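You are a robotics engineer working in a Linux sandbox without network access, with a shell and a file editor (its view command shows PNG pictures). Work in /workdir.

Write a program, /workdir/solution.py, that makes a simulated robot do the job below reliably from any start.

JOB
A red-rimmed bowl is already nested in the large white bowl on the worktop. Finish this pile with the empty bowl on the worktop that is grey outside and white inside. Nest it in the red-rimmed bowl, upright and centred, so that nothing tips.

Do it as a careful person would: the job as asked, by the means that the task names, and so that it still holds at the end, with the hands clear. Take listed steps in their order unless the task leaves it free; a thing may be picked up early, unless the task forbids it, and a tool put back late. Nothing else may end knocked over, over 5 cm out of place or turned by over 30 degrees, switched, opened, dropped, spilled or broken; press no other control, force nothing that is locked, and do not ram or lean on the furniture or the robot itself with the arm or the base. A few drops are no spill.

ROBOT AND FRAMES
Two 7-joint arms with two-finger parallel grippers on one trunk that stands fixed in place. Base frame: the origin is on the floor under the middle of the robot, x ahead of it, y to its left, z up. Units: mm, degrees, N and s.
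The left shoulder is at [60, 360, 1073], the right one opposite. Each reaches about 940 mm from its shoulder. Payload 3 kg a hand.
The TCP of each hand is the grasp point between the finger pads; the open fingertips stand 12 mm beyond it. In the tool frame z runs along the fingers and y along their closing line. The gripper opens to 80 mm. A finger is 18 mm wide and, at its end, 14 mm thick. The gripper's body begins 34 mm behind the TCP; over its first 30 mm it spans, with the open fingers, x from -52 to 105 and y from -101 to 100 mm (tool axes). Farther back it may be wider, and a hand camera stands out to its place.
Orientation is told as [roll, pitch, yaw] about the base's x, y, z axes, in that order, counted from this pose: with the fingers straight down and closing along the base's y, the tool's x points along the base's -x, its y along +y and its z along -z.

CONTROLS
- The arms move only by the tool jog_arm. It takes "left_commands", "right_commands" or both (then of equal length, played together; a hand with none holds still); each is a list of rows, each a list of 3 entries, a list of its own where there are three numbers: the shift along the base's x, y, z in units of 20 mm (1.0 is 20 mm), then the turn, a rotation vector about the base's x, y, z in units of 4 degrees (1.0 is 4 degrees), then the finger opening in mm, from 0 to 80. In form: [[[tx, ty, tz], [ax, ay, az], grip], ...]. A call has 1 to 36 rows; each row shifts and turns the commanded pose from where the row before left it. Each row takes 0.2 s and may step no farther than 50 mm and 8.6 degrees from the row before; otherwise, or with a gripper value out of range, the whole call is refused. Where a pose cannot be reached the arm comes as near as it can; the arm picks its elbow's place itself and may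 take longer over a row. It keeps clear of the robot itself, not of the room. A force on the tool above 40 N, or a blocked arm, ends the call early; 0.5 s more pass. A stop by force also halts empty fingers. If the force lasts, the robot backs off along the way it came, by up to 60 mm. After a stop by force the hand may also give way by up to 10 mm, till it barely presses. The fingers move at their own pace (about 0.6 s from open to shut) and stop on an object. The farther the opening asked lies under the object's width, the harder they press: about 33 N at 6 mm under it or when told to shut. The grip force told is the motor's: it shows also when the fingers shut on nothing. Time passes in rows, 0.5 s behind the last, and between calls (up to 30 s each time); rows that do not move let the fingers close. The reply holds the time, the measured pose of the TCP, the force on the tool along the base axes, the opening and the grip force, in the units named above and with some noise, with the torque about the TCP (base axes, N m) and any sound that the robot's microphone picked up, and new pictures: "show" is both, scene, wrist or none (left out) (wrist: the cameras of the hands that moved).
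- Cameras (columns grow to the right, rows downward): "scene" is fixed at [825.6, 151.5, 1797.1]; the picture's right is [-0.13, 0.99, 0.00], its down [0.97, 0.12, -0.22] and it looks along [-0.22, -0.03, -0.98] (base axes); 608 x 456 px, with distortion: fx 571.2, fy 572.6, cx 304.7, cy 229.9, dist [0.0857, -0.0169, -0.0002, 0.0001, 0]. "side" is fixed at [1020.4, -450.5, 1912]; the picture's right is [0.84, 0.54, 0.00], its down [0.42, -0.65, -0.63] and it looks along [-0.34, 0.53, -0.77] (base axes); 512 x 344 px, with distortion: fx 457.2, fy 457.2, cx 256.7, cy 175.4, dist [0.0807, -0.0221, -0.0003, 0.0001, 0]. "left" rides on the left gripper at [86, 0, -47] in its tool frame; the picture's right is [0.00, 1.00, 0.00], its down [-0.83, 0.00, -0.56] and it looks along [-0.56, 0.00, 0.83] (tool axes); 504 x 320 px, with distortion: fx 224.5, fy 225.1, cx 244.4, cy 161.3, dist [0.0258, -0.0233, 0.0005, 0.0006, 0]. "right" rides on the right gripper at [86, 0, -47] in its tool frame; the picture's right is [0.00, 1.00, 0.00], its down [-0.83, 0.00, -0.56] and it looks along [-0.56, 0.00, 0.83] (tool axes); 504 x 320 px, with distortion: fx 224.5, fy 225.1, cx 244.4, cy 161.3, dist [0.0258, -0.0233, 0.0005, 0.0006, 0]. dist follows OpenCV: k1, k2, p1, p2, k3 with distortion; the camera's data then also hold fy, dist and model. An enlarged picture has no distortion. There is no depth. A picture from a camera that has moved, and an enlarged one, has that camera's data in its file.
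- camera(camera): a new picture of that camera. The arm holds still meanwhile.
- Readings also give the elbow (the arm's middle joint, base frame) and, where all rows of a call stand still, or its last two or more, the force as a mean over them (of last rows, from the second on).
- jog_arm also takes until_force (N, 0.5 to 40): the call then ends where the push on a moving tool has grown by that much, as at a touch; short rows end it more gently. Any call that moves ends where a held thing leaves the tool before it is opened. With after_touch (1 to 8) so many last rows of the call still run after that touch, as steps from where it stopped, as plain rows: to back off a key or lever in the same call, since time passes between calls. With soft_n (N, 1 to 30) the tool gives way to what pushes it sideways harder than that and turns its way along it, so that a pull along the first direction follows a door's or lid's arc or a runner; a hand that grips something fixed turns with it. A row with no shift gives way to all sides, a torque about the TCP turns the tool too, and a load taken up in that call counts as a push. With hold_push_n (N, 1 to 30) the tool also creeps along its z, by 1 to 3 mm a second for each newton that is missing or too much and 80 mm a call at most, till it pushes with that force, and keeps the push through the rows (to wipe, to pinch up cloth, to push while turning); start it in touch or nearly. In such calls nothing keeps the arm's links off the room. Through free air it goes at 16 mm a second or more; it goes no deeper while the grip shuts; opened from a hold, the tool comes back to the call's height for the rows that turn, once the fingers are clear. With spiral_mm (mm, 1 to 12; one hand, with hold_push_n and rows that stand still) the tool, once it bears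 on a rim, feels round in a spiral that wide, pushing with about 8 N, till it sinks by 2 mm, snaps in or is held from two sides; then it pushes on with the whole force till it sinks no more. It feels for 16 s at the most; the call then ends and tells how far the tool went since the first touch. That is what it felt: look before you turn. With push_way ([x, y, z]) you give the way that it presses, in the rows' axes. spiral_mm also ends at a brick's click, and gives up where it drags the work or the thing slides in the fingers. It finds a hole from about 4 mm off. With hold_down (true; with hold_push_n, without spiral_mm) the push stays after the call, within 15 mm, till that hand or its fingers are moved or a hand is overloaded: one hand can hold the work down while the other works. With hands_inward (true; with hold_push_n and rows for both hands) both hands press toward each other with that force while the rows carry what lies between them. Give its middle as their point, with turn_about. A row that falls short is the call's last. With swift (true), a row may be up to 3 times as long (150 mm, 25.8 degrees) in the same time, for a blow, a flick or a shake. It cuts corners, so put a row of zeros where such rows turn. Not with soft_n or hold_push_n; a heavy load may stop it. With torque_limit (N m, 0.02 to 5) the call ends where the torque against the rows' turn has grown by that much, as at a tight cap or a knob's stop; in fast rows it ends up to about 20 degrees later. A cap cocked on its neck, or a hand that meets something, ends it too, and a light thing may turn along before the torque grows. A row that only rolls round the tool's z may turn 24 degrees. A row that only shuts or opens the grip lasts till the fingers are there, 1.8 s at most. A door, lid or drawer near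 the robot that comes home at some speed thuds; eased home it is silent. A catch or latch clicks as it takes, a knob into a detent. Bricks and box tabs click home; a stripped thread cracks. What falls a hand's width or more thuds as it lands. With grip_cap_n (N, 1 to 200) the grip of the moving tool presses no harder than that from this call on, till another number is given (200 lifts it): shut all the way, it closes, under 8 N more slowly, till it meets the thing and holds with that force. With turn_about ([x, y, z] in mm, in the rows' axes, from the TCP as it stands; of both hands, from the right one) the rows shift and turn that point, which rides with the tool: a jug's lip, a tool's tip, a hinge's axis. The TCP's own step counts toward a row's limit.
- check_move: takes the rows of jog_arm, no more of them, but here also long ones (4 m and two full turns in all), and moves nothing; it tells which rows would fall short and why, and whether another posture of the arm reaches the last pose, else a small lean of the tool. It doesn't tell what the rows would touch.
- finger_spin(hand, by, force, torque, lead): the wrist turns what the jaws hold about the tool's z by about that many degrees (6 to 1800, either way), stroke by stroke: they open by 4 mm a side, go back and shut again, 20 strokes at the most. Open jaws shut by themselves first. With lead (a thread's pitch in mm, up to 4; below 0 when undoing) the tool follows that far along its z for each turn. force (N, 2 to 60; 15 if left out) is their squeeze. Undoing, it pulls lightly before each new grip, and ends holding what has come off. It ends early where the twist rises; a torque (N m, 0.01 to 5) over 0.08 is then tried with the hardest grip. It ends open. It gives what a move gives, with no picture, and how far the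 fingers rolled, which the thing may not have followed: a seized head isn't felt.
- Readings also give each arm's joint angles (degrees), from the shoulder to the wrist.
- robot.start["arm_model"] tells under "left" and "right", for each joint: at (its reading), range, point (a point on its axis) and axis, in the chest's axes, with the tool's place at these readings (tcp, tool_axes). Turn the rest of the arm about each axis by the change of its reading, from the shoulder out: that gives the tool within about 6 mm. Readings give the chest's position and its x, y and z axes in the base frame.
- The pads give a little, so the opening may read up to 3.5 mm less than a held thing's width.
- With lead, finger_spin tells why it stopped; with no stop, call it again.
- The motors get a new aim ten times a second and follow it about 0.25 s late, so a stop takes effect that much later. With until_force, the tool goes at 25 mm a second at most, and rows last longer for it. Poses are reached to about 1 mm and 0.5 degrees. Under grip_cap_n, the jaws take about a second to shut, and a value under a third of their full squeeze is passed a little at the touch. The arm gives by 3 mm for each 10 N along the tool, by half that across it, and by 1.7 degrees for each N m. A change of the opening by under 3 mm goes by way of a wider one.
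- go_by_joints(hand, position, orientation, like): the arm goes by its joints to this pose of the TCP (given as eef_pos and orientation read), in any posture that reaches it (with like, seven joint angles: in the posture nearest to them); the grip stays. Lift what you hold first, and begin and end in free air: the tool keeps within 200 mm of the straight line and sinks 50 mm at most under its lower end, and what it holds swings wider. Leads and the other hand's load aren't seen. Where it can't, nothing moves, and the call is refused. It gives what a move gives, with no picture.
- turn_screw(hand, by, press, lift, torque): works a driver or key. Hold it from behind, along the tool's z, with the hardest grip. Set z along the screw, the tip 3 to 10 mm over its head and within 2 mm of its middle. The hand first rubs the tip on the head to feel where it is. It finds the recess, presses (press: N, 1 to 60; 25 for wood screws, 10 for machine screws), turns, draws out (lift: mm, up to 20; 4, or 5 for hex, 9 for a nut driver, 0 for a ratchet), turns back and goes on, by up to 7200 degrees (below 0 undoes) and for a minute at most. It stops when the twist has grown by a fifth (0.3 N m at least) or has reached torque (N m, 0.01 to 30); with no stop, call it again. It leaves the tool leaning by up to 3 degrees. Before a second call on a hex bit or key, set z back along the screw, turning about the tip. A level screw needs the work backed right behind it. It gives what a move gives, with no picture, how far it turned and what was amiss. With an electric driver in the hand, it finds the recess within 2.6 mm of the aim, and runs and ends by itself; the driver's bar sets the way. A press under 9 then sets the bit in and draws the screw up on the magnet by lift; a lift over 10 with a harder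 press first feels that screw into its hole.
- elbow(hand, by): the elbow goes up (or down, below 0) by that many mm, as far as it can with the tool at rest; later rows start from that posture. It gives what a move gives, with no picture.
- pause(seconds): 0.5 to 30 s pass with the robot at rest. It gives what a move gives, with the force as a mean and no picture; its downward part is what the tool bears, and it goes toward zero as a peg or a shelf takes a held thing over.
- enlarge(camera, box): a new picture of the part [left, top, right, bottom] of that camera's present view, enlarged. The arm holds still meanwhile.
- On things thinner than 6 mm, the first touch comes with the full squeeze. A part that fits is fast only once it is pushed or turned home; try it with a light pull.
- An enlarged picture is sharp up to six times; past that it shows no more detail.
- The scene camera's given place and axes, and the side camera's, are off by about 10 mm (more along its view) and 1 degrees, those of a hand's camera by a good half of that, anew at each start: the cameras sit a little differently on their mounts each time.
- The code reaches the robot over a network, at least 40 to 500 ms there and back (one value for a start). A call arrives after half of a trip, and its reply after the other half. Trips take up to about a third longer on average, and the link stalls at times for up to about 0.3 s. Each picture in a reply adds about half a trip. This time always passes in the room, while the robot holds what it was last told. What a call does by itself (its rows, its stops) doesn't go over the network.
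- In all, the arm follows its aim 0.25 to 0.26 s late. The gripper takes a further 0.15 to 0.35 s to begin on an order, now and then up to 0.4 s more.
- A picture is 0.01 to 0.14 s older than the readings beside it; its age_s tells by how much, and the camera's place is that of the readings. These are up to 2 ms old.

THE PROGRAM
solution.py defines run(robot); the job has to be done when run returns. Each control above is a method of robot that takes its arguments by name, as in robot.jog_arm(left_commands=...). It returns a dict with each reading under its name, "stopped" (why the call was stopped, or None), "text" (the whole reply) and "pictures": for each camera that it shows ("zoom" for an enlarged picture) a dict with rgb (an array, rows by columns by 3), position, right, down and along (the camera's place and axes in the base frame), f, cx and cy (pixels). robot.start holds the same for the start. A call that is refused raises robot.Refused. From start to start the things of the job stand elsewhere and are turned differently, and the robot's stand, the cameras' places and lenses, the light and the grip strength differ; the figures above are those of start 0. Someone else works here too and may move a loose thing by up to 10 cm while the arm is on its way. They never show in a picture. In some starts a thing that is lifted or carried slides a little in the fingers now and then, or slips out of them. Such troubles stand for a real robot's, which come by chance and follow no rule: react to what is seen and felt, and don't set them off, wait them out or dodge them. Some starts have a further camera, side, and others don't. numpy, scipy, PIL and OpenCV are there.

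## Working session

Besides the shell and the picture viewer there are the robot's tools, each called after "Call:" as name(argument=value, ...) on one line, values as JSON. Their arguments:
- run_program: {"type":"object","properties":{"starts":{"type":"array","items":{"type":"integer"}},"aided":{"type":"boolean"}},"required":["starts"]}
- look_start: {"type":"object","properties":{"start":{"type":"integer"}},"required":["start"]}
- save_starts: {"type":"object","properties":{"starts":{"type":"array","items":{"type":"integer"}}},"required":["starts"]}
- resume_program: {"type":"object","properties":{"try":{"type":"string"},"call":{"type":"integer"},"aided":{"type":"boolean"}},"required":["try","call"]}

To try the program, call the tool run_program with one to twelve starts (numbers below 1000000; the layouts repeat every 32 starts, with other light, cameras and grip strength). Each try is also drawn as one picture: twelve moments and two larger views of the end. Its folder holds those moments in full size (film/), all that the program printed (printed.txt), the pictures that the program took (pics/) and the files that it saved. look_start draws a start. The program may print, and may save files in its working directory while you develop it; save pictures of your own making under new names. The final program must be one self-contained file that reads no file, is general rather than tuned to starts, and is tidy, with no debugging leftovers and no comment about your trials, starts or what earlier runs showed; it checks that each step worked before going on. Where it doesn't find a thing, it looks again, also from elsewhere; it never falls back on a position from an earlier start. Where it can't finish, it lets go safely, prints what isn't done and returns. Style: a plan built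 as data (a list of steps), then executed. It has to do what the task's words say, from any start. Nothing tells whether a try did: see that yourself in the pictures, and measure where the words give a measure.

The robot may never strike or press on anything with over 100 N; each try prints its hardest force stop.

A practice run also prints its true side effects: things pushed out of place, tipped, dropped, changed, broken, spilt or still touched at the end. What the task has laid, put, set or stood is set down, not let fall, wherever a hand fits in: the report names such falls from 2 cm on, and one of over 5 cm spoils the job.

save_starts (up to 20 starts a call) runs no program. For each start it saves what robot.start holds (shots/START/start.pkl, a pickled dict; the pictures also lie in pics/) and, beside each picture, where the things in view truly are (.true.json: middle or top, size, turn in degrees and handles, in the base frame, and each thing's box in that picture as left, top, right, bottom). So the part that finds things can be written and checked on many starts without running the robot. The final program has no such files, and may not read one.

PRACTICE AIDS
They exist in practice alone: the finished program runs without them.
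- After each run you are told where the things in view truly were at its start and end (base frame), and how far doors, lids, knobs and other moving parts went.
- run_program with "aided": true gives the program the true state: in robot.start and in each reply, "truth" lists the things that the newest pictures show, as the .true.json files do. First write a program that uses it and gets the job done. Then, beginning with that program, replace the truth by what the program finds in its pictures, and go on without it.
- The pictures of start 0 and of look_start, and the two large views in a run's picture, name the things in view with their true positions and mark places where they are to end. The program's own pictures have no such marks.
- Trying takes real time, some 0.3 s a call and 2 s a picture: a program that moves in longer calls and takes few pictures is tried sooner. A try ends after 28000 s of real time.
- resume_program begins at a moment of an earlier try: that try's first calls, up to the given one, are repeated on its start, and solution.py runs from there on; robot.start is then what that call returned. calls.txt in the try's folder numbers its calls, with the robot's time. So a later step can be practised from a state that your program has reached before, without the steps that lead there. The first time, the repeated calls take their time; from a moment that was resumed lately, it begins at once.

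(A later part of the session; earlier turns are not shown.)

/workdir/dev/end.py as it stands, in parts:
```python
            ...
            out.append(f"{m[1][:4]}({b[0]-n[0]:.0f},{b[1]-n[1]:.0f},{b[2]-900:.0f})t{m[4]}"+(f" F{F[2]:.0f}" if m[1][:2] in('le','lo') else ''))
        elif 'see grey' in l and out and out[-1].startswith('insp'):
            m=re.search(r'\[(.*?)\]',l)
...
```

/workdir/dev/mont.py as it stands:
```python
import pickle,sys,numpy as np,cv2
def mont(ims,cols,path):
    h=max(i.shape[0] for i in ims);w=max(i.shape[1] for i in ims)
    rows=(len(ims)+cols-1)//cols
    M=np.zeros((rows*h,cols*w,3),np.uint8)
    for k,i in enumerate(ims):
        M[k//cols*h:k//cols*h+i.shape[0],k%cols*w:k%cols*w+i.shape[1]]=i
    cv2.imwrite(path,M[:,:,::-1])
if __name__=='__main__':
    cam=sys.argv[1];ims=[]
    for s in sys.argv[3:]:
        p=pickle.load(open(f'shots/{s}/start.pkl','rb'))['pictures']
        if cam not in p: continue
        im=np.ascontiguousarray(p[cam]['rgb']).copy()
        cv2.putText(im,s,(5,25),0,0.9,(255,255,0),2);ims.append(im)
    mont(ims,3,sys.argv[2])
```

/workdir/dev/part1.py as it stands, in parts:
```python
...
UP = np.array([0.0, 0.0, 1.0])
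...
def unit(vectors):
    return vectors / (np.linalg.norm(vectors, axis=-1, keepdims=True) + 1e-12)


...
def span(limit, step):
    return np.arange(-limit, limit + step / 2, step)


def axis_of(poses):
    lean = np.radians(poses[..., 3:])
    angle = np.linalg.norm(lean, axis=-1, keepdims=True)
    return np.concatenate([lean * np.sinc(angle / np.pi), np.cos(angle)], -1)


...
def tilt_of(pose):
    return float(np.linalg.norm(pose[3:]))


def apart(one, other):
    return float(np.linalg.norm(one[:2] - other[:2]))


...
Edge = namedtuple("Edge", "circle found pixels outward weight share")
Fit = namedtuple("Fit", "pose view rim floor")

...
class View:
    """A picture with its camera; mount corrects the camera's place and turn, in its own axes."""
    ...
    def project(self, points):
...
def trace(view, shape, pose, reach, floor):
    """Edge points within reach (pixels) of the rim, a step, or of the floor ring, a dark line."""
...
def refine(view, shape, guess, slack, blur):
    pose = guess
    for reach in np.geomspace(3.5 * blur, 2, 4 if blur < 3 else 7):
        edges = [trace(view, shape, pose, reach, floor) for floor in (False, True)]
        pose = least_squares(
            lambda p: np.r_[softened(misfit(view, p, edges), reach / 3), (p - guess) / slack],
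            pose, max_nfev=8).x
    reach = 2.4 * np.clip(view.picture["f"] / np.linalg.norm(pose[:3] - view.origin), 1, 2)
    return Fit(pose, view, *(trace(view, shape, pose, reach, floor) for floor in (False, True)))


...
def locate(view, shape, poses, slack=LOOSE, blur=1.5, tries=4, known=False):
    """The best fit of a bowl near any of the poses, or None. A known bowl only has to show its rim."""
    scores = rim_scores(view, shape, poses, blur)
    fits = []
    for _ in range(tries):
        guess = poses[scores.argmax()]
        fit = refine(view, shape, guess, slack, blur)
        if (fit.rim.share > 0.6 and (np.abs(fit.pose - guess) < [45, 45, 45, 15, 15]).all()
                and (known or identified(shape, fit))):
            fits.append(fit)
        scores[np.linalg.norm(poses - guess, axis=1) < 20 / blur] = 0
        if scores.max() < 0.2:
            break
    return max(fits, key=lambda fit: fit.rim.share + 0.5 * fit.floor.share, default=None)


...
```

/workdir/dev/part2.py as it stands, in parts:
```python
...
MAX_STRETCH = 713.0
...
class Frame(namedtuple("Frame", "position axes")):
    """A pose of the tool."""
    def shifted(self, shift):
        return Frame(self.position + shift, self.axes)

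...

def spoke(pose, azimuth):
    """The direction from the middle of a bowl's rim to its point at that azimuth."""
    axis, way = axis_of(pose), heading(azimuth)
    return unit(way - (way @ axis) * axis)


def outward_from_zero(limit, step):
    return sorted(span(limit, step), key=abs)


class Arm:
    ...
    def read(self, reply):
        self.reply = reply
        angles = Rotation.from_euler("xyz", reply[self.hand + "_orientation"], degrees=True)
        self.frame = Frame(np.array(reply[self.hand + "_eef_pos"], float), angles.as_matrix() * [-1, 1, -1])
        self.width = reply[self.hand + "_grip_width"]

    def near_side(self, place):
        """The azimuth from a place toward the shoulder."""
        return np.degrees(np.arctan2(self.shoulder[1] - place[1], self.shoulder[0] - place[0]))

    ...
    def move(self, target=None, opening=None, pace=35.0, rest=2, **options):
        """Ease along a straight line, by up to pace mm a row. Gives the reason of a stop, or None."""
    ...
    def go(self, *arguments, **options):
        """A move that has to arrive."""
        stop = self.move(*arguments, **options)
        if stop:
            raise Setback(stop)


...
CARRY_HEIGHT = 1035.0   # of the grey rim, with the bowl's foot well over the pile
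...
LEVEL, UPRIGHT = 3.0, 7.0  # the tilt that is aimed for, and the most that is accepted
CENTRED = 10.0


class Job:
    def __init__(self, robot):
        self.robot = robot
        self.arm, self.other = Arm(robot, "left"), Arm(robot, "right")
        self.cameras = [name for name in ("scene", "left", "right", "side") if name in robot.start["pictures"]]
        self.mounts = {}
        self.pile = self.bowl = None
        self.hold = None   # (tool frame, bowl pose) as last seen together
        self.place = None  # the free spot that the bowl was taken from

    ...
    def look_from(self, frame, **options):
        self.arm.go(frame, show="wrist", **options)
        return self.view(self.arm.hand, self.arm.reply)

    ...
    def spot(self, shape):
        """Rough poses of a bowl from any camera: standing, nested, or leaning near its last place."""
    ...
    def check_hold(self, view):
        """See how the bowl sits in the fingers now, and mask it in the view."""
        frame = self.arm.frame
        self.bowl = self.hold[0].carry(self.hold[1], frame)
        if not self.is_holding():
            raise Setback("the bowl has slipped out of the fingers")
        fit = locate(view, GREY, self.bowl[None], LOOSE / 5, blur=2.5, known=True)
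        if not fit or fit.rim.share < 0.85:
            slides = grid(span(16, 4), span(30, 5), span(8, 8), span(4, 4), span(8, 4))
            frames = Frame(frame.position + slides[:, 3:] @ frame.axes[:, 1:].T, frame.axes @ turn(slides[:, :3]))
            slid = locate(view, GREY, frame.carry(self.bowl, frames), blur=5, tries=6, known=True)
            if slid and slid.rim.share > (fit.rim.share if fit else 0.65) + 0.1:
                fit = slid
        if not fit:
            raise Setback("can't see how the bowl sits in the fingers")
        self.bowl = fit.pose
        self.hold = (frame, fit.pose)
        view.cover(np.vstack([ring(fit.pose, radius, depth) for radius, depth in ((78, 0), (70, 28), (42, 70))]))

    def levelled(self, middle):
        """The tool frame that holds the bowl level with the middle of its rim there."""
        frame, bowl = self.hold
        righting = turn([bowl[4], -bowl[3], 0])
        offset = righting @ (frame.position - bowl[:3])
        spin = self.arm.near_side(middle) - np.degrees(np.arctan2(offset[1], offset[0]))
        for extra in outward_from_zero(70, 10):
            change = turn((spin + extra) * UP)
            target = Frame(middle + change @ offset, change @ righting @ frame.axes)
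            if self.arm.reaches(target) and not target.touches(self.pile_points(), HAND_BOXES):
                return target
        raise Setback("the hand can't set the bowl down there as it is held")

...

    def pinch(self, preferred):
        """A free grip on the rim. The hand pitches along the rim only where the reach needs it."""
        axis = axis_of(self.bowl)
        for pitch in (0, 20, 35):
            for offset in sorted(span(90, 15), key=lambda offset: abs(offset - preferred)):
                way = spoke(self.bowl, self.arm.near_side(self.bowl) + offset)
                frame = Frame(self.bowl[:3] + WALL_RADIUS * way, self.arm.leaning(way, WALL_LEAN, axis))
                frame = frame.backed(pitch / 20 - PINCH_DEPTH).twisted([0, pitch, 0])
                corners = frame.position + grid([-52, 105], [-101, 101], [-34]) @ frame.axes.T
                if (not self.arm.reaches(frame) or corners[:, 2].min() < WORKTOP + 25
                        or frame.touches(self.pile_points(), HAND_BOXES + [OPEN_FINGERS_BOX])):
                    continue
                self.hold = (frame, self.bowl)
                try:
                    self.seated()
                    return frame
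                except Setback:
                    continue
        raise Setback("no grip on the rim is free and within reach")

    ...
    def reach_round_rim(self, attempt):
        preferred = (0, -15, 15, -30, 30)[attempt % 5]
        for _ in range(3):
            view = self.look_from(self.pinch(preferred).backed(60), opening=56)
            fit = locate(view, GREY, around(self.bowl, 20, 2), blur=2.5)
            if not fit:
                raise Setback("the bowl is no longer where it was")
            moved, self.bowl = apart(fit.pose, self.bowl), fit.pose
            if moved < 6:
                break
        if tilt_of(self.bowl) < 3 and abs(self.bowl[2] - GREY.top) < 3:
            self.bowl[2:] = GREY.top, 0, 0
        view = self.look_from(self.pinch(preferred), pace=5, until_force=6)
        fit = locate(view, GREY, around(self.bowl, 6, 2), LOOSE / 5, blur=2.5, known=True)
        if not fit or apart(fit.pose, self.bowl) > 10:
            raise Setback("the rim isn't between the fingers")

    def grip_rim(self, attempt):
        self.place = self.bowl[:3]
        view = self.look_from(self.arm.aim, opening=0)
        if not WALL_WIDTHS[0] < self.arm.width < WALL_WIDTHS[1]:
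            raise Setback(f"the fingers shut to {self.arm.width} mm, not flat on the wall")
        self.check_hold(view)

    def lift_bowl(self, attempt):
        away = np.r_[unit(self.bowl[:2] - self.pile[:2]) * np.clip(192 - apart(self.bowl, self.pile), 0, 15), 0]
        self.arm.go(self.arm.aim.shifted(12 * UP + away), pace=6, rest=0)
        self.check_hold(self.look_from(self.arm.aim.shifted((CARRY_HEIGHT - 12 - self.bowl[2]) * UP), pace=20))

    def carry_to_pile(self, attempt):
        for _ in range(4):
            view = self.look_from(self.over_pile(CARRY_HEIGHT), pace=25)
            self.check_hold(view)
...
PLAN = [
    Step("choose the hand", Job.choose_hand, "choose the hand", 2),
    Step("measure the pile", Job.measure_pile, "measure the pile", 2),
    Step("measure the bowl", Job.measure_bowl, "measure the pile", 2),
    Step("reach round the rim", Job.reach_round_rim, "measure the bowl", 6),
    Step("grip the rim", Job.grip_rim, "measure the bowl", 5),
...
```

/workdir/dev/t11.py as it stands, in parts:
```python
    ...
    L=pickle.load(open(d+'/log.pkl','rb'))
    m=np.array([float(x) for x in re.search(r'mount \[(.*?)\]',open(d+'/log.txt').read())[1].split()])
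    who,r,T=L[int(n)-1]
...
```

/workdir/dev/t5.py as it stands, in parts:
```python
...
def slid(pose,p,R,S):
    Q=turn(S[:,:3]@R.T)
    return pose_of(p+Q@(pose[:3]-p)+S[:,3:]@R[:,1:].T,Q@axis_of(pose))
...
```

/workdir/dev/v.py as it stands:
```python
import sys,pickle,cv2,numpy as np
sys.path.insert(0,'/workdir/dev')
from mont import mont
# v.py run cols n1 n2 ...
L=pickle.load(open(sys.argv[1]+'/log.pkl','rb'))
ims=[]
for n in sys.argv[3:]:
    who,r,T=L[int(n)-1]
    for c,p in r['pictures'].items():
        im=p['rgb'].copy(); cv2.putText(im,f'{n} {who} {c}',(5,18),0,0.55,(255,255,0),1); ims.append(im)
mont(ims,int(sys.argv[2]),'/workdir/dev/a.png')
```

```bash
cd /workdir && cat > dev/hold.py <<'EOF'
import sys,re
sys.path.insert(0,'/workdir/dev')
from part1 import *
def nums(s): return np.array([float(x) for x in s.split()])
for d in sys.argv[1:]:
    L=open(d+'/log.txt').read().splitlines(); out=[]
    for i,l in enumerate(L):
        m=re.search(r'^\d+ (grip_rim|lift_bowl|carry_to_pile|lower_bowl) t\d+ \[(.*?)\] \[(.*?)\].* w (\S+)',l)
        if not m: continue
        if 'left the' in l: out.append('OUT'); continue
        fs=[]
        for k in L[i+1:i+3]:
            if not k.startswith('      see grey'): break
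            mm=re.search(r'\[(.*?)\] (\S+) (\S+)',k)
            if mm: fs.append((float(mm[2])+float(mm[3])/2,nums(mm[1]),mm[2]))
        if not fs: continue
        _,p,sh=max(fs,key=lambda f:f[0]); dep=(p[:3]-nums(m[2]))@axis_of(p)
        out.append(f"{m[1][:2]} d{dep:.0f} w{m[4]} t{tilt_of(p):.0f}"+(f" s{sh}" if float(sh)<0.8 else '')+',')
    print(d.split('/')[-1].replace('_start',':'),*out)
EOF
python dev/hold.py runs/005_start12 runs/006* runs/007*; python dev/t11.py 2>/dev/null; python dev/v.py runs/007_start71 3 10 18 21 26 27 28
```

```text
005:12 gr d3 w5.0 t0, li d1 w4.4 t1, ca d-3 w3.0 t3, lo d-3 w3.0 t0, lo d-2 w3.0 t0,
006:32 gr d4 w3.9 t1, li d4 w3.9 t1, ca d4 w3.9 t0, lo d4 w3.9 t0, lo d4 w3.9 t0,
006:33 gr d4 w3.6 t1, li d4 w3.6 t1, ca d4 w3.6 t0, lo d4 w3.6 t0, lo d4 w3.6 t0,
006:34 gr d5 w2.9 t1, li d2 w2.9 t1, ca d1 w2.9 t0, lo d2 w2.9 t0, lo d2 w3.1 t0,
006:35 gr d3 w3.2 t1, li d3 w3.2 t0, ca d3 w3.2 t0, lo d3 w3.2 t0, lo d3 w3.2 t0,
006:36 gr d3 w4.3 t1, li d3 w4.3 t1, ca d3 w4.3 t1, lo d3 w4.3 t0, lo d3 w4.3 t0,
006:37 gr d2 w4.2 t1, li d2 w4.2 t1, ca d2 w4.2 t0, lo d2 w4.2 t0, gr d2 w4.6 t1, li d2 w4.6 t0, ca d2 w4.6 t0, lo d3 w4.6 t0, lo d2 w4.6 t1,
006:38 gr d5 w4.1 t1 s0.78, li d5 w4.0 t0 s0.79, ca d4 w4.1 t0 s0.74, lo d4 w4.1 t0 s0.77, lo d5 w4.1 t0,
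006:39 gr d5 w3.5 t0, li d5 w3.5 t0, ca d4 w3.5 t0, lo d4 w3.5 t0, lo d5 w3.5 t0,
006:40 gr d6 w4.0 t0, li d5 w4.0 t1, ca d5 w4.0 t0, lo d6 w4.0 t0, lo d6 w4.0 t0,
006:41 gr d3 w4.9 t0, li d3 w4.9 t0, ca d3 w4.9 t0, lo d3 w4.9 t0, lo d3 w4.9 t0,
006:42 gr d4 w4.8 t1, li d3 w4.8 t0, ca d3 w4.8 t0, lo d3 w4.8 t0, lo d3 w4.8 t0,
006:43 gr d3 w4.7 t1 s0.79, li d3 w4.7 t1, ca d3 w4.7 t0, lo d3 w4.7 t0, lo d3 w4.7 t0,
007:44 gr d3 w4.6 t1, li d3 w4.6 t0, ca d3 w4.6 t0, lo d3 w4.6 t0, lo d3 w4.6 t0,
007:45 gr d4 w4.1 t1, li d4 w4.1 t0, ca d4 w4.1 t0, lo d4 w4.1 t0, lo d5 w4.1 t0,
007:46 gr d5 w4.9 t1, li d5 w4.9 t1, ca d2 w4.9 t0, lo d2 w4.8 t0, lo d3 w4.7 t0,
007:47 gr d3 w3.1 t1, li d3 w3.1 t0, ca d3 w3.1 t0, lo d3 w3.1 t0, lo d3 w3.1 t0,
007:64 gr d2 w4.3 t1, li d2 w4.3 t1, ca d2 w4.3 t0 s0.75, lo d2 w4.3 t0 s0.76, lo d2 w4.3 t0 s0.79,
007:65 gr d4 w3.7 t1, li d4 w3.7 t1, ca d5 w3.4 t0, lo d5 w3.4 t0, lo d5 w3.3 t0,
007:66 gr d4 w3.4 t1 s0.68, li d4 w3.5 t1, ca d4 w3.5 t0, lo d4 w3.5 t0, lo d4 w3.5 t0,
007:67 gr d4 w3.1 t1, OUT gr d4 w3.6 t1, li d4 w3.6 t1, ca d4 w3.6 t0, lo d4 w3.6 t0, lo d4 w3.6 t0,
007:68 gr d4 w4.3 t1, li d4 w4.2 t1, ca d4 w4.2 t0, lo d4 w4.2 t0, lo d4 w4.2 t0,
007:69 gr d3 w4.2 t1, li d3 w4.2 t1, ca d3 w4.2 t0, lo d3 w4.2 t0, lo d3 w4.2 t0,
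007:70 gr d5 w4.0 t0, li d5 w4.0 t1, ca d5 w4.0 t0, lo d5 w4.0 t0, lo d5 w4.0 t0,
007:71 gr d3 w3.1 t1 s0.62, OUT gr d4 w3.9 t1 s0.66, OUT gr d5 w4.7 t0, li d2 w4.6 t2, ca d-1 w3.4 t2 s0.72, lo d-4 w3.1 t1 s0.72, gr d4 w4.5 t0, li d5 w4.5 t0 s0.79, ca d4 w4.5 t0 s0.78, lo d4 w4.5 t0 s0.79, lo d4 w4.5 t0,
```

View /workdir/dev/a.png

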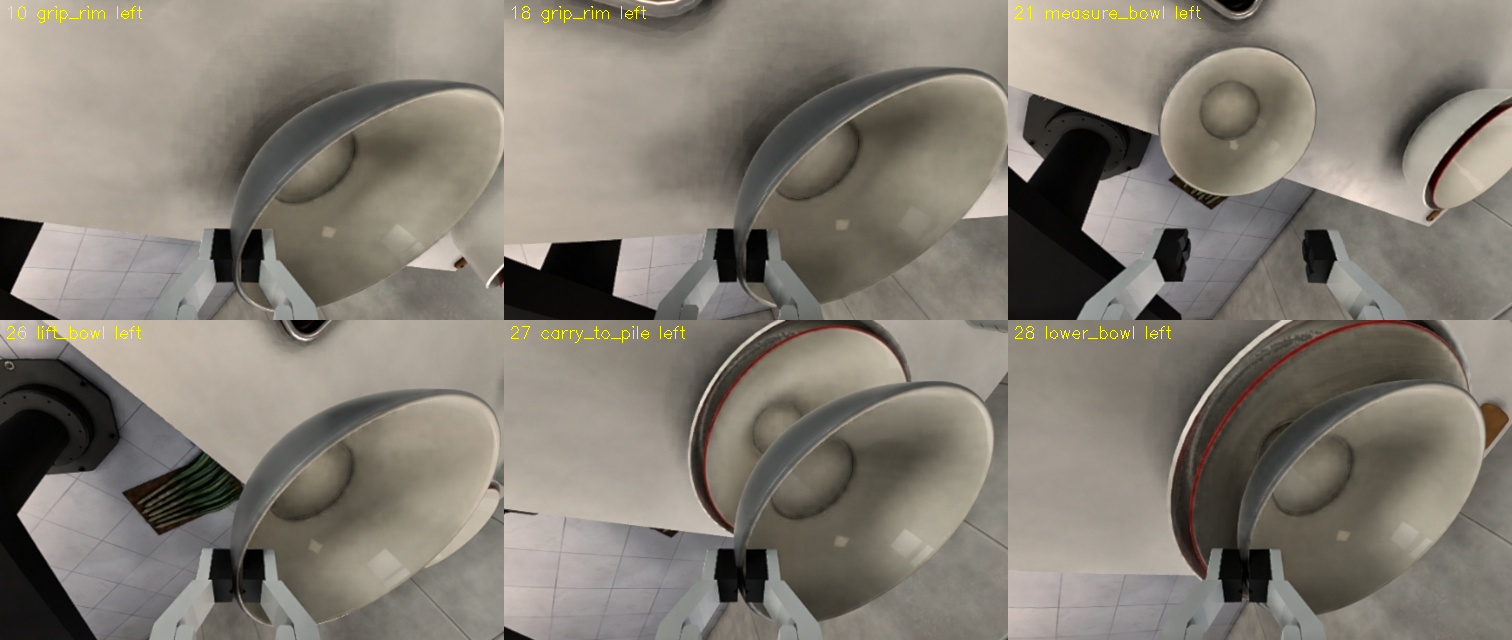

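```bash
cd /workdir && python - <<'EOF'
import sys,pickle
sys.path.insert(0,'dev')
from part1 import *
L=pickle.load(open('runs/007_start71/log.pkl','rb'))
v=View(L[20][1]['pictures']['left'],np.array([1.9,-1.2,-12.3,-0.5,0.4,-0.2]))
for px in [(20,93),(140,131),(290,184),(400,214),(235,18)]:
    p=least_squares(lambda q: v.project(np.r_[q,850.])-px,[550,250]).x
    print(px,p.round(),p.sum().round(), ((962-p.sum())/2**.5).round())
EOF
```

```text
(20, 93) [369. 340.] 709.0 179.0
(140, 131) [441. 270.] 712.0 177.0
(290, 184) [606.  97.] 704.0 183.0
(400, 214) [ 883. -158.] 725.0 168.0
(235, 18) [573. 345.] 918.0 31.0
```

View /workdir/runs/007_start71/film.png

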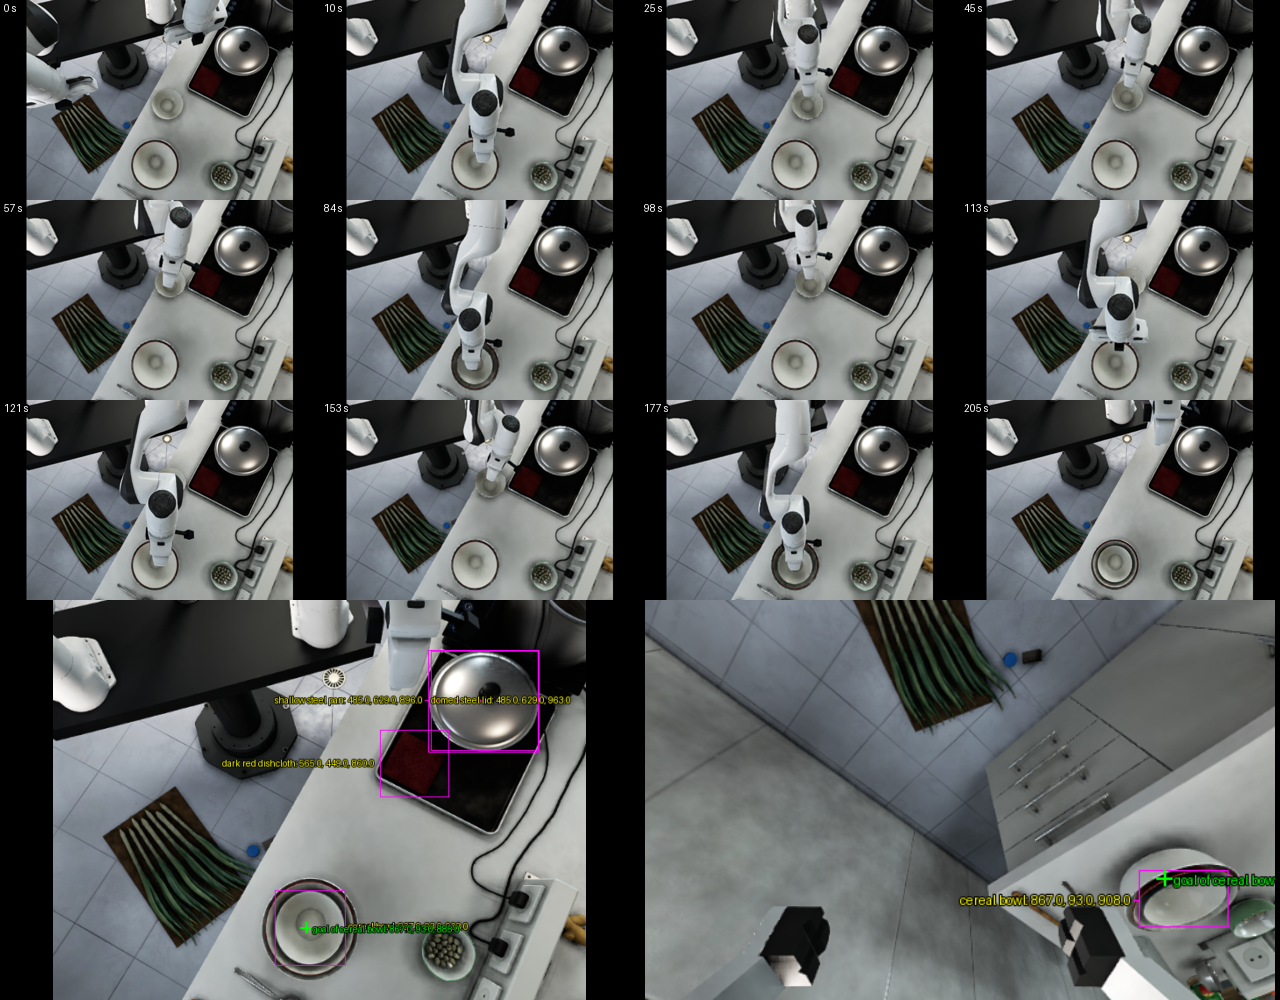

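```bash
cd /workdir && python - <<'EOF'
s=open('dev/part1.py').read()
s=s.replace('''Fit = namedtuple("Fit", "pose view rim floor")''','''Fit = namedtuple("Fit", "pose view rim floor merit")''')
s=s.replace('''    return Fit(pose, view, *(trace(view, shape, pose, reach, floor) for floor in (False, True)))''','''    rim, floor = (trace(view, shape, pose, reach, floor) for floor in (False, True))
    return Fit(pose, view, rim, floor, rim.share + 0.3 * floor.share)''')
s=s.replace("if (fit.rim.share > 0.6 and (np.abs","if (fit.merit > 0.7 and (np.abs")
s=s.replace("key=lambda fit: fit.rim.share + 0.5 * fit.floor.share","key=lambda fit: fit.merit")
open('dev/part1.py','w').write(s)
s=open('dev/part2.py').read()
s=s.replace("if not fit or fit.rim.share < 0.85:","if not fit or fit.merit < 1.0:")
s=s.replace("if slid and slid.rim.share > (fit.rim.share if fit else 0.65) + 0.1:","if slid and slid.merit > (fit.merit if fit else 0.75) + 0.1:")
s=s.replace('''    def pinch(self, preferred):
        """A free grip on the rim. The hand pitches along the rim only where the reach needs it."""
        axis = axis_of(self.bowl)
        for pitch in (0, 20, 35):
            for offset in sorted(span(90, 15), key=lambda offset: abs(offset - preferred)):
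                way = spoke(self.bowl, self.arm.near_side(self.bowl) + offset)
''','''    def pinch(self, variation):
        """A free grip on the rim, toward the arm and away from the pile; pitched if the reach needs it."""
        axis, near = axis_of(self.bowl), self.arm.near_side(self.bowl)
        away = (azimuth_of(self.bowl - self.pile) - near + 180) % 360 - 180
        for pitch in (0, 20, 35):
            for offset in outward_from_zero(90, 15):
                way = spoke(self.bowl, near + np.clip(away, -20, 20) + variation + offset)
''')
s=s.replace('''def spoke(pose''','''def azimuth_of(vector):
    return np.degrees(np.arctan2(vector[1], vector[0]))


def spoke(pose''')
s=s.replace("return np.degrees(np.arctan2(self.shoulder[1] - place[1], self.shoulder[0] - place[0]))","return azimuth_of(self.shoulder[:2] - place[:2])")
s=s.replace("np.degrees(np.arctan2(offset[1], offset[0]))","azimuth_of(offset)")
s=s.replace("preferred = (0, -15, 15, -30, 30)[attempt % 5]","variation = outward_from_zero(20, 10)[attempt % 5]").replace("self.pinch(preferred)","self.pinch(variation)")
s=s.replace('''        self.place = self.bowl[:3]
''','''        if self.place is None:
            self.place = self.bowl[:3]
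''')
s=s.replace("# the free spot that the bowl was taken from","# the spot where the bowl was first taken up")
s=s.replace('''    def lift_bowl(self, attempt):
        away = np.r_[unit(self.bowl[:2] - self.pile[:2]) * np.clip(192 - apart(self.bowl, self.pile), 0, 15), 0]
        self.arm.go(self.arm.aim.shifted(12 * UP + away), pace=6, rest=0)
        self.check_hold(self.look_from(self.arm.aim.shifted((CARRY_HEIGHT - 12 - self.bowl[2]) * UP), pace=20))
''','''    def lift_bowl(self, attempt):
        """Up and clear of the pile's side; a bowl that has strayed comes back over its first spot."""
        distance = apart(self.bowl, self.pile)
        away = unit(self.bowl[:2] - self.pile[:2]) * np.clip(SIDE_BY_SIDE - distance, 0, 15)
        back = (self.place - self.bowl[:3])[:2] * (distance > apart(self.place, self.pile))
        self.arm.go(self.arm.aim.shifted(np.r_[away, 12]), pace=6, rest=0)
        self.check_hold(self.look_from(self.arm.aim.shifted(np.r_[back, CARRY_HEIGHT - 12 - self.bowl[2]]), pace=20))
''')
s=s.replace("CENTRED = 10.0\n","CENTRED = 10.0\nSIDE_BY_SIDE = 192.0    # between the middles of the pile and of a bowl that rises past it\n")
open('dev/part2.py','w').write(s)
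EOF
cat > dev/mkfault.py <<'EOF'
import sys,pickle
# mkfault.py start=fault ...
F={}
for a in sys.argv[1:]:
    s,f=a.split('=')
    F[tuple(pickle.load(open(f'/workdir/shots/{s}/start.pkl','rb'))['left_eef_pos'])]=f
src=''.join(open('/workdir/dev/'+n).read() for n in ('part1.py','part2.py','hook.py'))
src+=f'''
_F={F!r}
_run2=run
def run(robot):
    global MAX_STRETCH
    f=min(_F.items(),key=lambda kv:np.linalg.norm(np.array(kv[0])-robot.start['left_eef_pos']))[1].split(':')
    print('FAULT',f); done=[]
    def wrap(name,pre):
        for i,st in enumerate(PLAN):
            if st.action.__name__==name:
                def act(job,n,a=st.action):
                    if not done: done.append(1); pre(job)
                    return a(job,n)
                PLAN[i]=st._replace(action=act)
    if f[0]=='bowl':
        def pre(job): job.bowl=job.bowl+[float(f[2]),float(f[3]),0,0,0]
        wrap(f[1],pre)
    if f[0]=='pile':
        def pre(job): job.pile=job.pile+[float(f[2]),float(f[3]),0,0,0]
        wrap(f[1],pre)
    if f[0]=='drop':
        def pre(job):
            way=unit(job.bowl[:2]-job.pile[:2])
            job.arm.go(job.levelled(np.r_[job.pile[:2]+float(f[1])*way,CARRY_HEIGHT]),pace=25)
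            job.arm.move(opening=9); job.arm.move(opening=0)
        wrap('carry_to_pile',pre)
    if f[0]=='reach': MAX_STRETCH=float(f[1])
    if f[0]=='right':
        def pre(job):
            job.arm,job.other=job.other,job.arm
            job.other.go(Frame(job.other.home,job.other.aim.axes))
        wrap('measure_pile',pre)
    if f[0]=='blind':
        def pre(job): job.cameras=['left']
        wrap('choose_hand',pre)
    _run2(robot)
'''
open('/workdir/solution.py','w').write(src)
EOF
python dev/mkfault.py 0=drop:170 1=drop:120 2=drop:70 3=drop:20 4=reach:660 5=bowl:reach_round_rim:60:70 6=pile:carry_to_pile:-50:80 8=right 9=blind 10=pile:lower_bowl:30:40
```

```text
(no output)
```

Call:
run_program(starts=[0,1,2,3,4,5,6,8,9,10], aided=true)

```text
start 0: the program ran to its end; ended at 172 s after 50 calls; force stops 0; side effects: none; picture: runs/008_start0/film.png
truly, at the start (base frame, mm): cereal bowl middle [724.0, 321.0, 884.0], turned 93.0 degrees; noodle bowl top [834.0, 57.0, 865.0], turned -45.0 degrees; dark red dishcloth middle [530.0, 414.0, 860.0], its own corners [[441.0, 416.0, 857.0], [528.0, 327.0, 857.0], [534.0, 329.0, 863.0], [444.0, 416.0, 863.0]], 52% lying open; domed steel lid middle [449.0, 594.0, 963.0], turned -45.0 degrees; dark steel tray middle [512.0, 556.0, 858.0], turned -45.0 degrees; chopper cord middle [495.0, 677.0, 955.0]; shallow steel pan middle [449.0, 594.0, 896.0], turned -45.0 degrees; chopper plug middle [906.0, 511.0, 928.0], turned -45.0 degrees
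truly, at the end (base frame, mm): cereal bowl middle [828.0, 58.0, 910.0], turned 145.0 degrees; noodle bowl top [831.0, 59.0, 865.0], turned -44.0 degrees; domed steel lid middle [449.0, 594.0, 963.0], turned -45.0 degrees; dark red dishcloth middle [530.0, 414.0, 860.0], its own corners [[441.0, 416.0, 857.0], [528.0, 327.0, 857.0], [534.0, 329.0, 863.0], [444.0, 416.0, 863.0]], 52% lying open; shallow steel pan middle [449.0, 594.0, 896.0], turned -45.0 degrees; chopper cord middle [495.0, 677.0, 955.0]; dark steel tray middle [512.0, 556.0, 858.0], turned -45.0 degrees
truly, parts that move: top right drawer unit drawer slides from 0 (shut) to 495 (open) mm: 0 at the start, 0 to 0 on the way, 0 at the end; second right drawer unit drawer slides from 0 (shut) to 495 (open) mm: 0 at the start, 0 to 0 on the way, 0 at the end
FAULT ['drop', '170']
Setback at 'carry it to the pile': stopped in row 9 (left hand): the held thing left the tool; the commanded pose is now the measured one
Setback at 'carry it to the pile': the hand can't set the bowl down there as it is held
Nested: the grey bowl leans by 2.1 degrees and is 2.3 mm off the middle.

start 1: the program ran to its end; ended at 244 s after 75 calls; force stops 0; side effects: cereal bowl tipped; picture: runs/008_start1/film.png
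truly, at the start (base frame, mm): cereal bowl middle [803.0, 315.0, 884.0], turned -138.0 degrees; noodle bowl top [870.0, 21.0, 865.0], turned -45.0 degrees; dark red dishcloth middle [565.0, 378.0, 860.0], its own corners [[476.0, 381.0, 857.0], [564.0, 292.0, 857.0], [569.0, 294.0, 863.0], [480.0, 381.0, 863.0]], 52% lying open; domed steel lid middle [485.0, 559.0, 963.0], turned -45.0 degrees; shallow steel pan middle [485.0, 559.0, 896.0], turned -45.0 degrees; dark steel tray middle [547.0, 520.0, 858.0], turned -45.0 degrees; chopper cord middle [530.0, 641.0, 955.0]
truly, at the end (base frame, mm): cereal bowl middle [839.0, 165.0, 916.0], turned -153.0 degrees; noodle bowl top [870.0, 20.0, 865.0], turned -45.0 degrees; domed steel lid middle [485.0, 559.0, 963.0], turned -45.0 degrees; dark red dishcloth middle [565.0, 378.0, 860.0], its own corners [[476.0, 381.0, 857.0], [564.0, 292.0, 857.0], [569.0, 294.0, 863.0], [480.0, 381.0, 863.0]], 52% lying open; chopper cord middle [530.0, 641.0, 955.0]; shallow steel pan middle [485.0, 559.0, 896.0], turned -45.0 degrees; dark steel tray middle [547.0, 520.0, 858.0], turned -45.0 degrees
truly, parts that move: top right drawer unit drawer slides from 0 (shut) to 495 (open) mm: 0 at the start, 0 to 0 on the way, 0 at the end
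FAULT ['drop', '120']
Setback at 'carry it to the pile': the bowl has slipped out of the fingers
Setback at 'measure the bowl': the grey bowl is nowhere to be seen
Setback at 'measure the bowl': the grey bowl is nowhere to be seen
Not done: measure the bowl, reach round the rim, grip the rim, lift the bowl, carry it to the pile, lower it into the pile, let go, level the bowl, withdraw

start 2: the program ran to its end; ended at 69 s after 23 calls; force stops 0; side effects: none; picture: runs/008_start2/film.png
truly, at the start (base frame, mm): cereal bowl middle [701.0, 268.0, 884.0], turned -142.0 degrees; noodle bowl top [870.0, 22.0, 865.0], turned -45.0 degrees; dark red dishcloth middle [565.0, 379.0, 860.0], its own corners [[476.0, 381.0, 857.0], [564.0, 292.0, 857.0], [569.0, 294.0, 863.0], [480.0, 381.0, 863.0]], 52% lying open; domed steel lid middle [485.0, 559.0, 963.0], turned -45.0 degrees; shallow steel pan middle [485.0, 559.0, 896.0], turned -45.0 degrees; dark steel tray middle [547.0, 521.0, 858.0], turned -45.0 degrees; chopper cord middle [530.0, 642.0, 955.0]
truly, at the end (base frame, mm): cereal bowl middle [871.0, 20.0, 908.0], turned -125.0 degrees; noodle bowl top [871.0, 20.0, 865.0], turned -46.0 degrees; domed steel lid middle [485.0, 559.0, 963.0], turned -45.0 degrees; dark red dishcloth middle [565.0, 379.0, 860.0], its own corners [[476.0, 381.0, 857.0], [564.0, 292.0, 857.0], [569.0, 294.0, 863.0], [480.0, 381.0, 863.0]], 52% lying open; chopper cord middle [530.0, 642.0, 955.0]; shallow steel pan middle [485.0, 559.0, 896.0], turned -45.0 degrees; dark steel tray middle [547.0, 521.0, 858.0], turned -45.0 degrees
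truly, parts that move: top right drawer unit drawer slides from 0 (shut) to 495 (open) mm: 0 at the start, 0 to 0 on the way, 0 at the end; cooker power key slides from 0 (shut) to 2 (open) mm: -0 at the start, -0 to -0 on the way, -0 at the end
FAULT ['drop', '70']
Setback at 'carry it to the pile': the bowl has slipped out of the fingers
Nested: the grey bowl leans by 0.2 degrees and is 1.0 mm off the middle.

start 3: the program ran to its end; ended at 65 s after 23 calls; force stops 0; side effects: none; picture: runs/008_start3/film.png
truly, at the start (base frame, mm): cereal bowl middle [688.0, 151.0, 884.0], turned -27.0 degrees; noodle bowl top [870.0, 22.0, 865.0], turned -45.0 degrees; dark red dishcloth middle [565.0, 379.0, 860.0], its own corners [[476.0, 381.0, 857.0], [564.0, 292.0, 857.0], [569.0, 294.0, 863.0], [480.0, 381.0, 863.0]], 52% lying open; noodle bowl middle [870.0, 22.0, 899.0], turned -45.0 degrees; large white bowl middle [870.0, 22.0, 893.0], turned -45.0 degrees; domed steel lid middle [485.0, 559.0, 963.0], turned -45.0 degrees
truly, at the end (base frame, mm): cereal bowl middle [868.0, 21.0, 910.0], turned -15.0 degrees; noodle bowl top [870.0, 20.0, 865.0], turned -45.0 degrees; domed steel lid middle [485.0, 559.0, 963.0], turned -45.0 degrees; dark red dishcloth middle [565.0, 379.0, 860.0], its own corners [[476.0, 381.0, 857.0], [564.0, 292.0, 857.0], [569.0, 294.0, 863.0], [480.0, 381.0, 863.0]], 52% lying open; chopper cord middle [530.0, 642.0, 955.0]; shallow steel pan middle [485.0, 559.0, 896.0], turned -45.0 degrees; dark steel tray middle [547.0, 521.0, 858.0], turned -45.0 degrees
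truly, parts that move: top right drawer unit drawer slides from 0 (shut) to 495 (open) mm: 0 at the start, 0 to 0 on the way, 0 at the end
FAULT ['drop', '20']
Setback at 'carry it to the pile': the bowl has slipped out of the fingers
Nested: the grey bowl leans by 1.8 degrees and is 2.2 mm off the middle.

start 4: the program ran to its end; ended at 37 s after 13 calls; force stops 0; side effects: none; picture: runs/008_start4/film.png
truly, at the start (base frame, mm): cereal bowl middle [824.0, 280.0, 884.0], turned 131.0 degrees; noodle bowl top [905.0, -14.0, 865.0], turned -45.0 degrees; domed steel lid middle [520.0, 523.0, 963.0], turned -45.0 degrees; dark red dishcloth middle [600.0, 343.0, 860.0], its own corners [[512.0, 346.0, 857.0], [599.0, 256.0, 857.0], [605.0, 258.0, 863.0], [515.0, 345.0, 863.0]], 52% lying open; shallow steel pan middle [520.0, 523.0, 896.0], turned -45.0 degrees; chopper cord middle [566.0, 606.0, 955.0]; cooker power key middle [311.0, 542.0, 910.0], slid to -0.0 (shut 0.0, open 2.0); dark steel tray middle [583.0, 485.0, 858.0], turned -45.0 degrees
truly, at the end (base frame, mm): cereal bowl middle [824.0, 280.0, 884.0], turned 131.0 degrees; noodle bowl top [905.0, -14.0, 865.0], turned -45.0 degrees; domed steel lid middle [520.0, 523.0, 963.0], turned -45.0 degrees; chopper cord middle [566.0, 606.0, 955.0]; shallow steel pan middle [520.0, 523.0, 896.0], turned -45.0 degrees; dark red dishcloth middle [600.0, 343.0, 860.0], its own corners [[512.0, 346.0, 857.0], [599.0, 256.0, 857.0], [605.0, 258.0, 863.0], [515.0, 345.0, 863.0]], 52% lying open; cooker power key middle [311.0, 542.0, 910.0], slid to -0.0 (shut 0.0, open 2.0); dark steel tray middle [583.0, 485.0, 858.0], turned -45.0 degrees
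truly, parts that move: cooker power key slides from 0 (shut) to 2 (open) mm: -0 at the start, -0 to -0 on the way, -0 at the end; top right drawer unit drawer slides from 0 (shut) to 495 (open) mm: 0 at the start, 0 to 0 on the way, 0 at the end
FAULT ['reach', '660']
Setback at 'reach round the rim': no grip on the rim is free and within reach
Setback at 'reach round the rim': no grip on the rim is free and within reach
Setback at 'reach round the rim': no grip on the rim is free and within reach
Setback at 'reach round the rim': no grip on the rim is free and within reach
Setback at 'reach round the rim': no grip on the rim is free and within reach
Setback at 'reach round the rim': no grip on the rim is free and within reach
Not done: reach round the rim, grip the rim, lift the bowl, carry it to the pile, lower it into the pile, let go, level the bowl, withdraw

start 5: the program ran to its end; ended at 72 s after 24 calls; force stops 0; side effects: none; picture: runs/008_start5/film.png
truly, at the start (base frame, mm): cereal bowl middle [706.0, 253.0, 884.0], turned -46.0 degrees; noodle bowl top [870.0, 92.0, 865.0], turned -45.0 degrees; dark red dishcloth middle [565.0, 449.0, 860.0], its own corners [[476.0, 452.0, 857.0], [564.0, 363.0, 857.0], [569.0, 365.0, 863.0], [480.0, 452.0, 863.0]], 52% lying open; domed steel lid middle [485.0, 630.0, 963.0], turned -45.0 degrees
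truly, at the end (base frame, mm): cereal bowl middle [868.0, 94.0, 908.0], turned -26.0 degrees; noodle bowl top [868.0, 94.0, 865.0], turned -46.0 degrees; domed steel lid middle [485.0, 630.0, 963.0], turned -45.0 degrees; dark red dishcloth middle [565.0, 449.0, 860.0], its own corners [[476.0, 452.0, 857.0], [564.0, 363.0, 857.0], [569.0, 365.0, 863.0], [480.0, 452.0, 863.0]], 52% lying open; shallow steel pan middle [485.0, 630.0, 896.0], turned -45.0 degrees
truly, parts that move: top right drawer unit drawer slides from 0 (shut) to 495 (open) mm: 0 at the start, 0 to 0 on the way, 0 at the end; second right drawer unit drawer slides from 0 (shut) to 495 (open) mm: 0 at the start, 0 to 0 on the way, 0 at the end
FAULT ['bowl', 'reach_round_rim', '60', '70']
Setback at 'reach round the rim': the bowl is no longer where it was
Nested: the grey bowl leans by 0.6 degrees and is 1.0 mm off the middle.

start 6: the program ran to its end; ended at 80 s after 29 calls; force stops 0; side effects: none; picture: runs/008_start6/film.png
truly, at the start (base frame, mm): cereal bowl middle [665.0, 152.0, 884.0], turned -124.0 degrees; noodle bowl top [870.0, 22.0, 865.0], turned -45.0 degrees; domed steel lid middle [485.0, 559.0, 963.0], turned -45.0 degrees; dark red dishcloth middle [565.0, 379.0, 860.0], its own corners [[476.0, 381.0, 857.0], [564.0, 292.0, 857.0], [569.0, 294.0, 863.0], [480.0, 381.0, 863.0]], 52% lying open; shallow steel pan middle [485.0, 559.0, 896.0], turned -45.0 degrees; chopper cord middle [530.0, 642.0, 955.0]; dark steel tray middle [547.0, 521.0, 858.0], turned -45.0 degrees; cooker power key middle [275.0, 578.0, 910.0], slid to -0.0 (shut 0.0, open 2.0)
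truly, at the end (base frame, mm): cereal bowl middle [867.0, 22.0, 910.0], turned -112.0 degrees; noodle bowl top [867.0, 23.0, 865.0], turned -45.0 degrees; domed steel lid middle [485.0, 559.0, 963.0], turned -45.0 degrees; dark red dishcloth middle [565.0, 379.0, 860.0], its own corners [[476.0, 381.0, 857.0], [564.0, 292.0, 857.0], [569.0, 294.0, 863.0], [480.0, 381.0, 863.0]], 52% lying open; shallow steel pan middle [485.0, 559.0, 896.0], turned -45.0 degrees; chopper cord middle [530.0, 642.0, 955.0]; dark steel tray middle [547.0, 521.0, 858.0], turned -45.0 degrees; cooker power key middle [275.0, 578.0, 910.0], slid to -0.0 (shut 0.0, open 2.0)
truly, parts that move: cooker power key slides from 0 (shut) to 2 (open) mm: -0 at the start, -0 to -0 on the way, -0 at the end; top right drawer unit drawer slides from 0 (shut) to 495 (open) mm: 0 at the start, 0 to 0 on the way, 0 at the end; second right drawer unit drawer slides from 0 (shut) to 495 (open) mm: 0 at the start, 0 to 0 on the way, 0 at the end
FAULT ['pile', 'carry_to_pile', '-50', '80']
Nested: the grey bowl leans by 0.4 degrees and is 0.7 mm off the middle.

start 8: the program ran to its end; ended at 63 s after 21 calls; force stops 0; side effects: none; picture: runs/008_start8/film.png
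truly, at the start (base frame, mm): cereal bowl middle [699.0, 81.0, 884.0], turned -132.0 degrees; noodle bowl top [905.0, -14.0, 865.0], turned -45.0 degrees; domed steel lid middle [520.0, 523.0, 963.0], turned -45.0 degrees; dark red dishcloth middle [600.0, 343.0, 860.0], its own corners [[512.0, 346.0, 857.0], [599.0, 257.0, 857.0], [605.0, 259.0, 863.0], [515.0, 346.0, 863.0]], 52% lying open; shallow steel pan middle [520.0, 523.0, 896.0], turned -45.0 degrees; dark steel tray middle [582.0, 485.0, 858.0], turned -45.0 degrees; chopper cord middle [565.0, 606.0, 955.0]
truly, at the end (base frame, mm): cereal bowl middle [899.0, -16.0, 908.0], turned -124.0 degrees; noodle bowl top [901.0, -15.0, 865.0], turned -45.0 degrees; domed steel lid middle [520.0, 523.0, 963.0], turned -45.0 degrees; chopper cord middle [565.0, 606.0, 955.0]; shallow steel pan middle [520.0, 523.0, 896.0], turned -45.0 degrees; dark red dishcloth middle [600.0, 343.0, 860.0], its own corners [[512.0, 346.0, 857.0], [599.0, 257.0, 857.0], [605.0, 259.0, 863.0], [515.0, 346.0, 863.0]], 52% lying open; cooker power key middle [310.0, 542.0, 910.0], slid to -0.0 (shut 0.0, open 2.0); dark steel tray middle [582.0, 485.0, 858.0], turned -45.0 degrees; cooker more key middle [287.0, 566.0, 910.0], slid to -0.0 (shut 0.0, open 2.0)
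truly, parts that move: cooker power key slides from 0 (shut) to 2 (open) mm: -0 at the start, -0 to -0 on the way, -0 at the end; cooker more key slides from 0 (shut) to 2 (open) mm: -0 at the start, -0 to -0 on the way, -0 at the end; second right drawer unit drawer slides from 0 (shut) to 495 (open) mm: 0 at the start, 0 to 0 on the way, 0 at the end
FAULT ['right']
Nested: the grey bowl leans by 0.6 degrees and is 1.8 mm off the middle.

start 9: the program ran to its end; ended at 81 s after 26 calls; force stops 0; side effects: none; picture: runs/008_start9/film.png
truly, at the start (base frame, mm): cereal bowl middle [736.0, 145.0, 884.0], turned 26.0 degrees; noodle bowl top [905.0, -14.0, 865.0], turned -45.0 degrees; domed steel lid middle [520.0, 523.0, 963.0], turned -45.0 degrees; dark red dishcloth middle [600.0, 343.0, 860.0], its own corners [[512.0, 346.0, 857.0], [599.0, 256.0, 857.0], [605.0, 258.0, 863.0], [515.0, 345.0, 863.0]], 52% lying open; shallow steel pan middle [520.0, 523.0, 896.0], turned -45.0 degrees; noodle bowl middle [905.0, -14.0, 899.0], turned -45.0 degrees
truly, at the end (base frame, mm): cereal bowl middle [902.0, -12.0, 908.0], turned 35.0 degrees; noodle bowl top [901.0, -13.0, 865.0], turned -45.0 degrees; domed steel lid middle [520.0, 523.0, 963.0], turned -45.0 degrees; chopper cord middle [566.0, 606.0, 955.0]; shallow steel pan middle [520.0, 523.0, 896.0], turned -45.0 degrees; dark red dishcloth middle [600.0, 343.0, 860.0], its own corners [[512.0, 346.0, 857.0], [599.0, 256.0, 857.0], [605.0, 258.0, 863.0], [515.0, 345.0, 863.0]], 52% lying open; cooker power key middle [311.0, 542.0, 910.0], slid to -0.0 (shut 0.0, open 2.0); dark steel tray middle [583.0, 485.0, 858.0], turned -45.0 degrees
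truly, parts that move: top right drawer unit drawer slides from 0 (shut) to 495 (open) mm: 0 at the start, 0 to 0 on the way, 0 at the end; second right drawer unit drawer slides from 0 (shut) to 495 (open) mm: 0 at the start, 0 to 0 on the way, 0 at the end; cooker power key slides from 0 (shut) to 2 (open) mm: -0 at the start, -0 to -0 on the way, -0 at the end
FAULT ['blind']
Nested: the grey bowl leans by 0.3 degrees and is 1.0 mm off the middle.

start 10: the program ran to its end; ended at 160 s after 48 calls; force stops 0; side effects: none; picture: runs/008_start10/film.png
truly, at the start (base frame, mm): cereal bowl middle [621.0, 190.0, 884.0], turned -137.0 degrees; noodle bowl top [834.0, 57.0, 865.0], turned -45.0 degrees; dark red dishcloth middle [530.0, 414.0, 860.0], its own corners [[441.0, 416.0, 857.0], [528.0, 327.0, 857.0], [534.0, 329.0, 863.0], [444.0, 416.0, 863.0]], 52% lying open; domed steel lid middle [449.0, 594.0, 963.0], turned -45.0 degrees; noodle bowl middle [834.0, 57.0, 899.0], turned -45.0 degrees; shallow steel pan middle [449.0, 594.0, 896.0], turned -45.0 degrees; large white bowl middle [834.0, 57.0, 893.0], turned -45.0 degrees; dark steel tray middle [512.0, 556.0, 858.0], turned -45.0 degrees
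truly, at the end (base frame, mm): cereal bowl middle [830.0, 60.0, 909.0], turned -105.0 degrees; noodle bowl top [830.0, 60.0, 865.0], turned -47.0 degrees; domed steel lid middle [449.0, 594.0, 963.0], turned -45.0 degrees; dark red dishcloth middle [530.0, 414.0, 860.0], its own corners [[441.0, 416.0, 857.0], [528.0, 327.0, 857.0], [534.0, 329.0, 863.0], [444.0, 416.0, 863.0]], 52% lying open; shallow steel pan middle [449.0, 594.0, 896.0], turned -45.0 degrees; chopper cord middle [495.0, 677.0, 955.0]; dark steel tray middle [512.0, 556.0, 858.0], turned -45.0 degrees
truly, parts that move: top right drawer unit drawer slides from 0 (shut) to 495 (open) mm: 0 at the start, 0 to 0 on the way, 0 at the end; second right drawer unit drawer slides from 0 (shut) to 495 (open) mm: 0 at the start, 0 to 0 on the way, 0 at the end
FAULT ['pile', 'lower_bowl', '30', '40']
Setback at 'lower it into the pile': the pile isn't under the bowl
Nested: the grey bowl leans by 1.1 degrees and is 1.2 mm off the middle.
```

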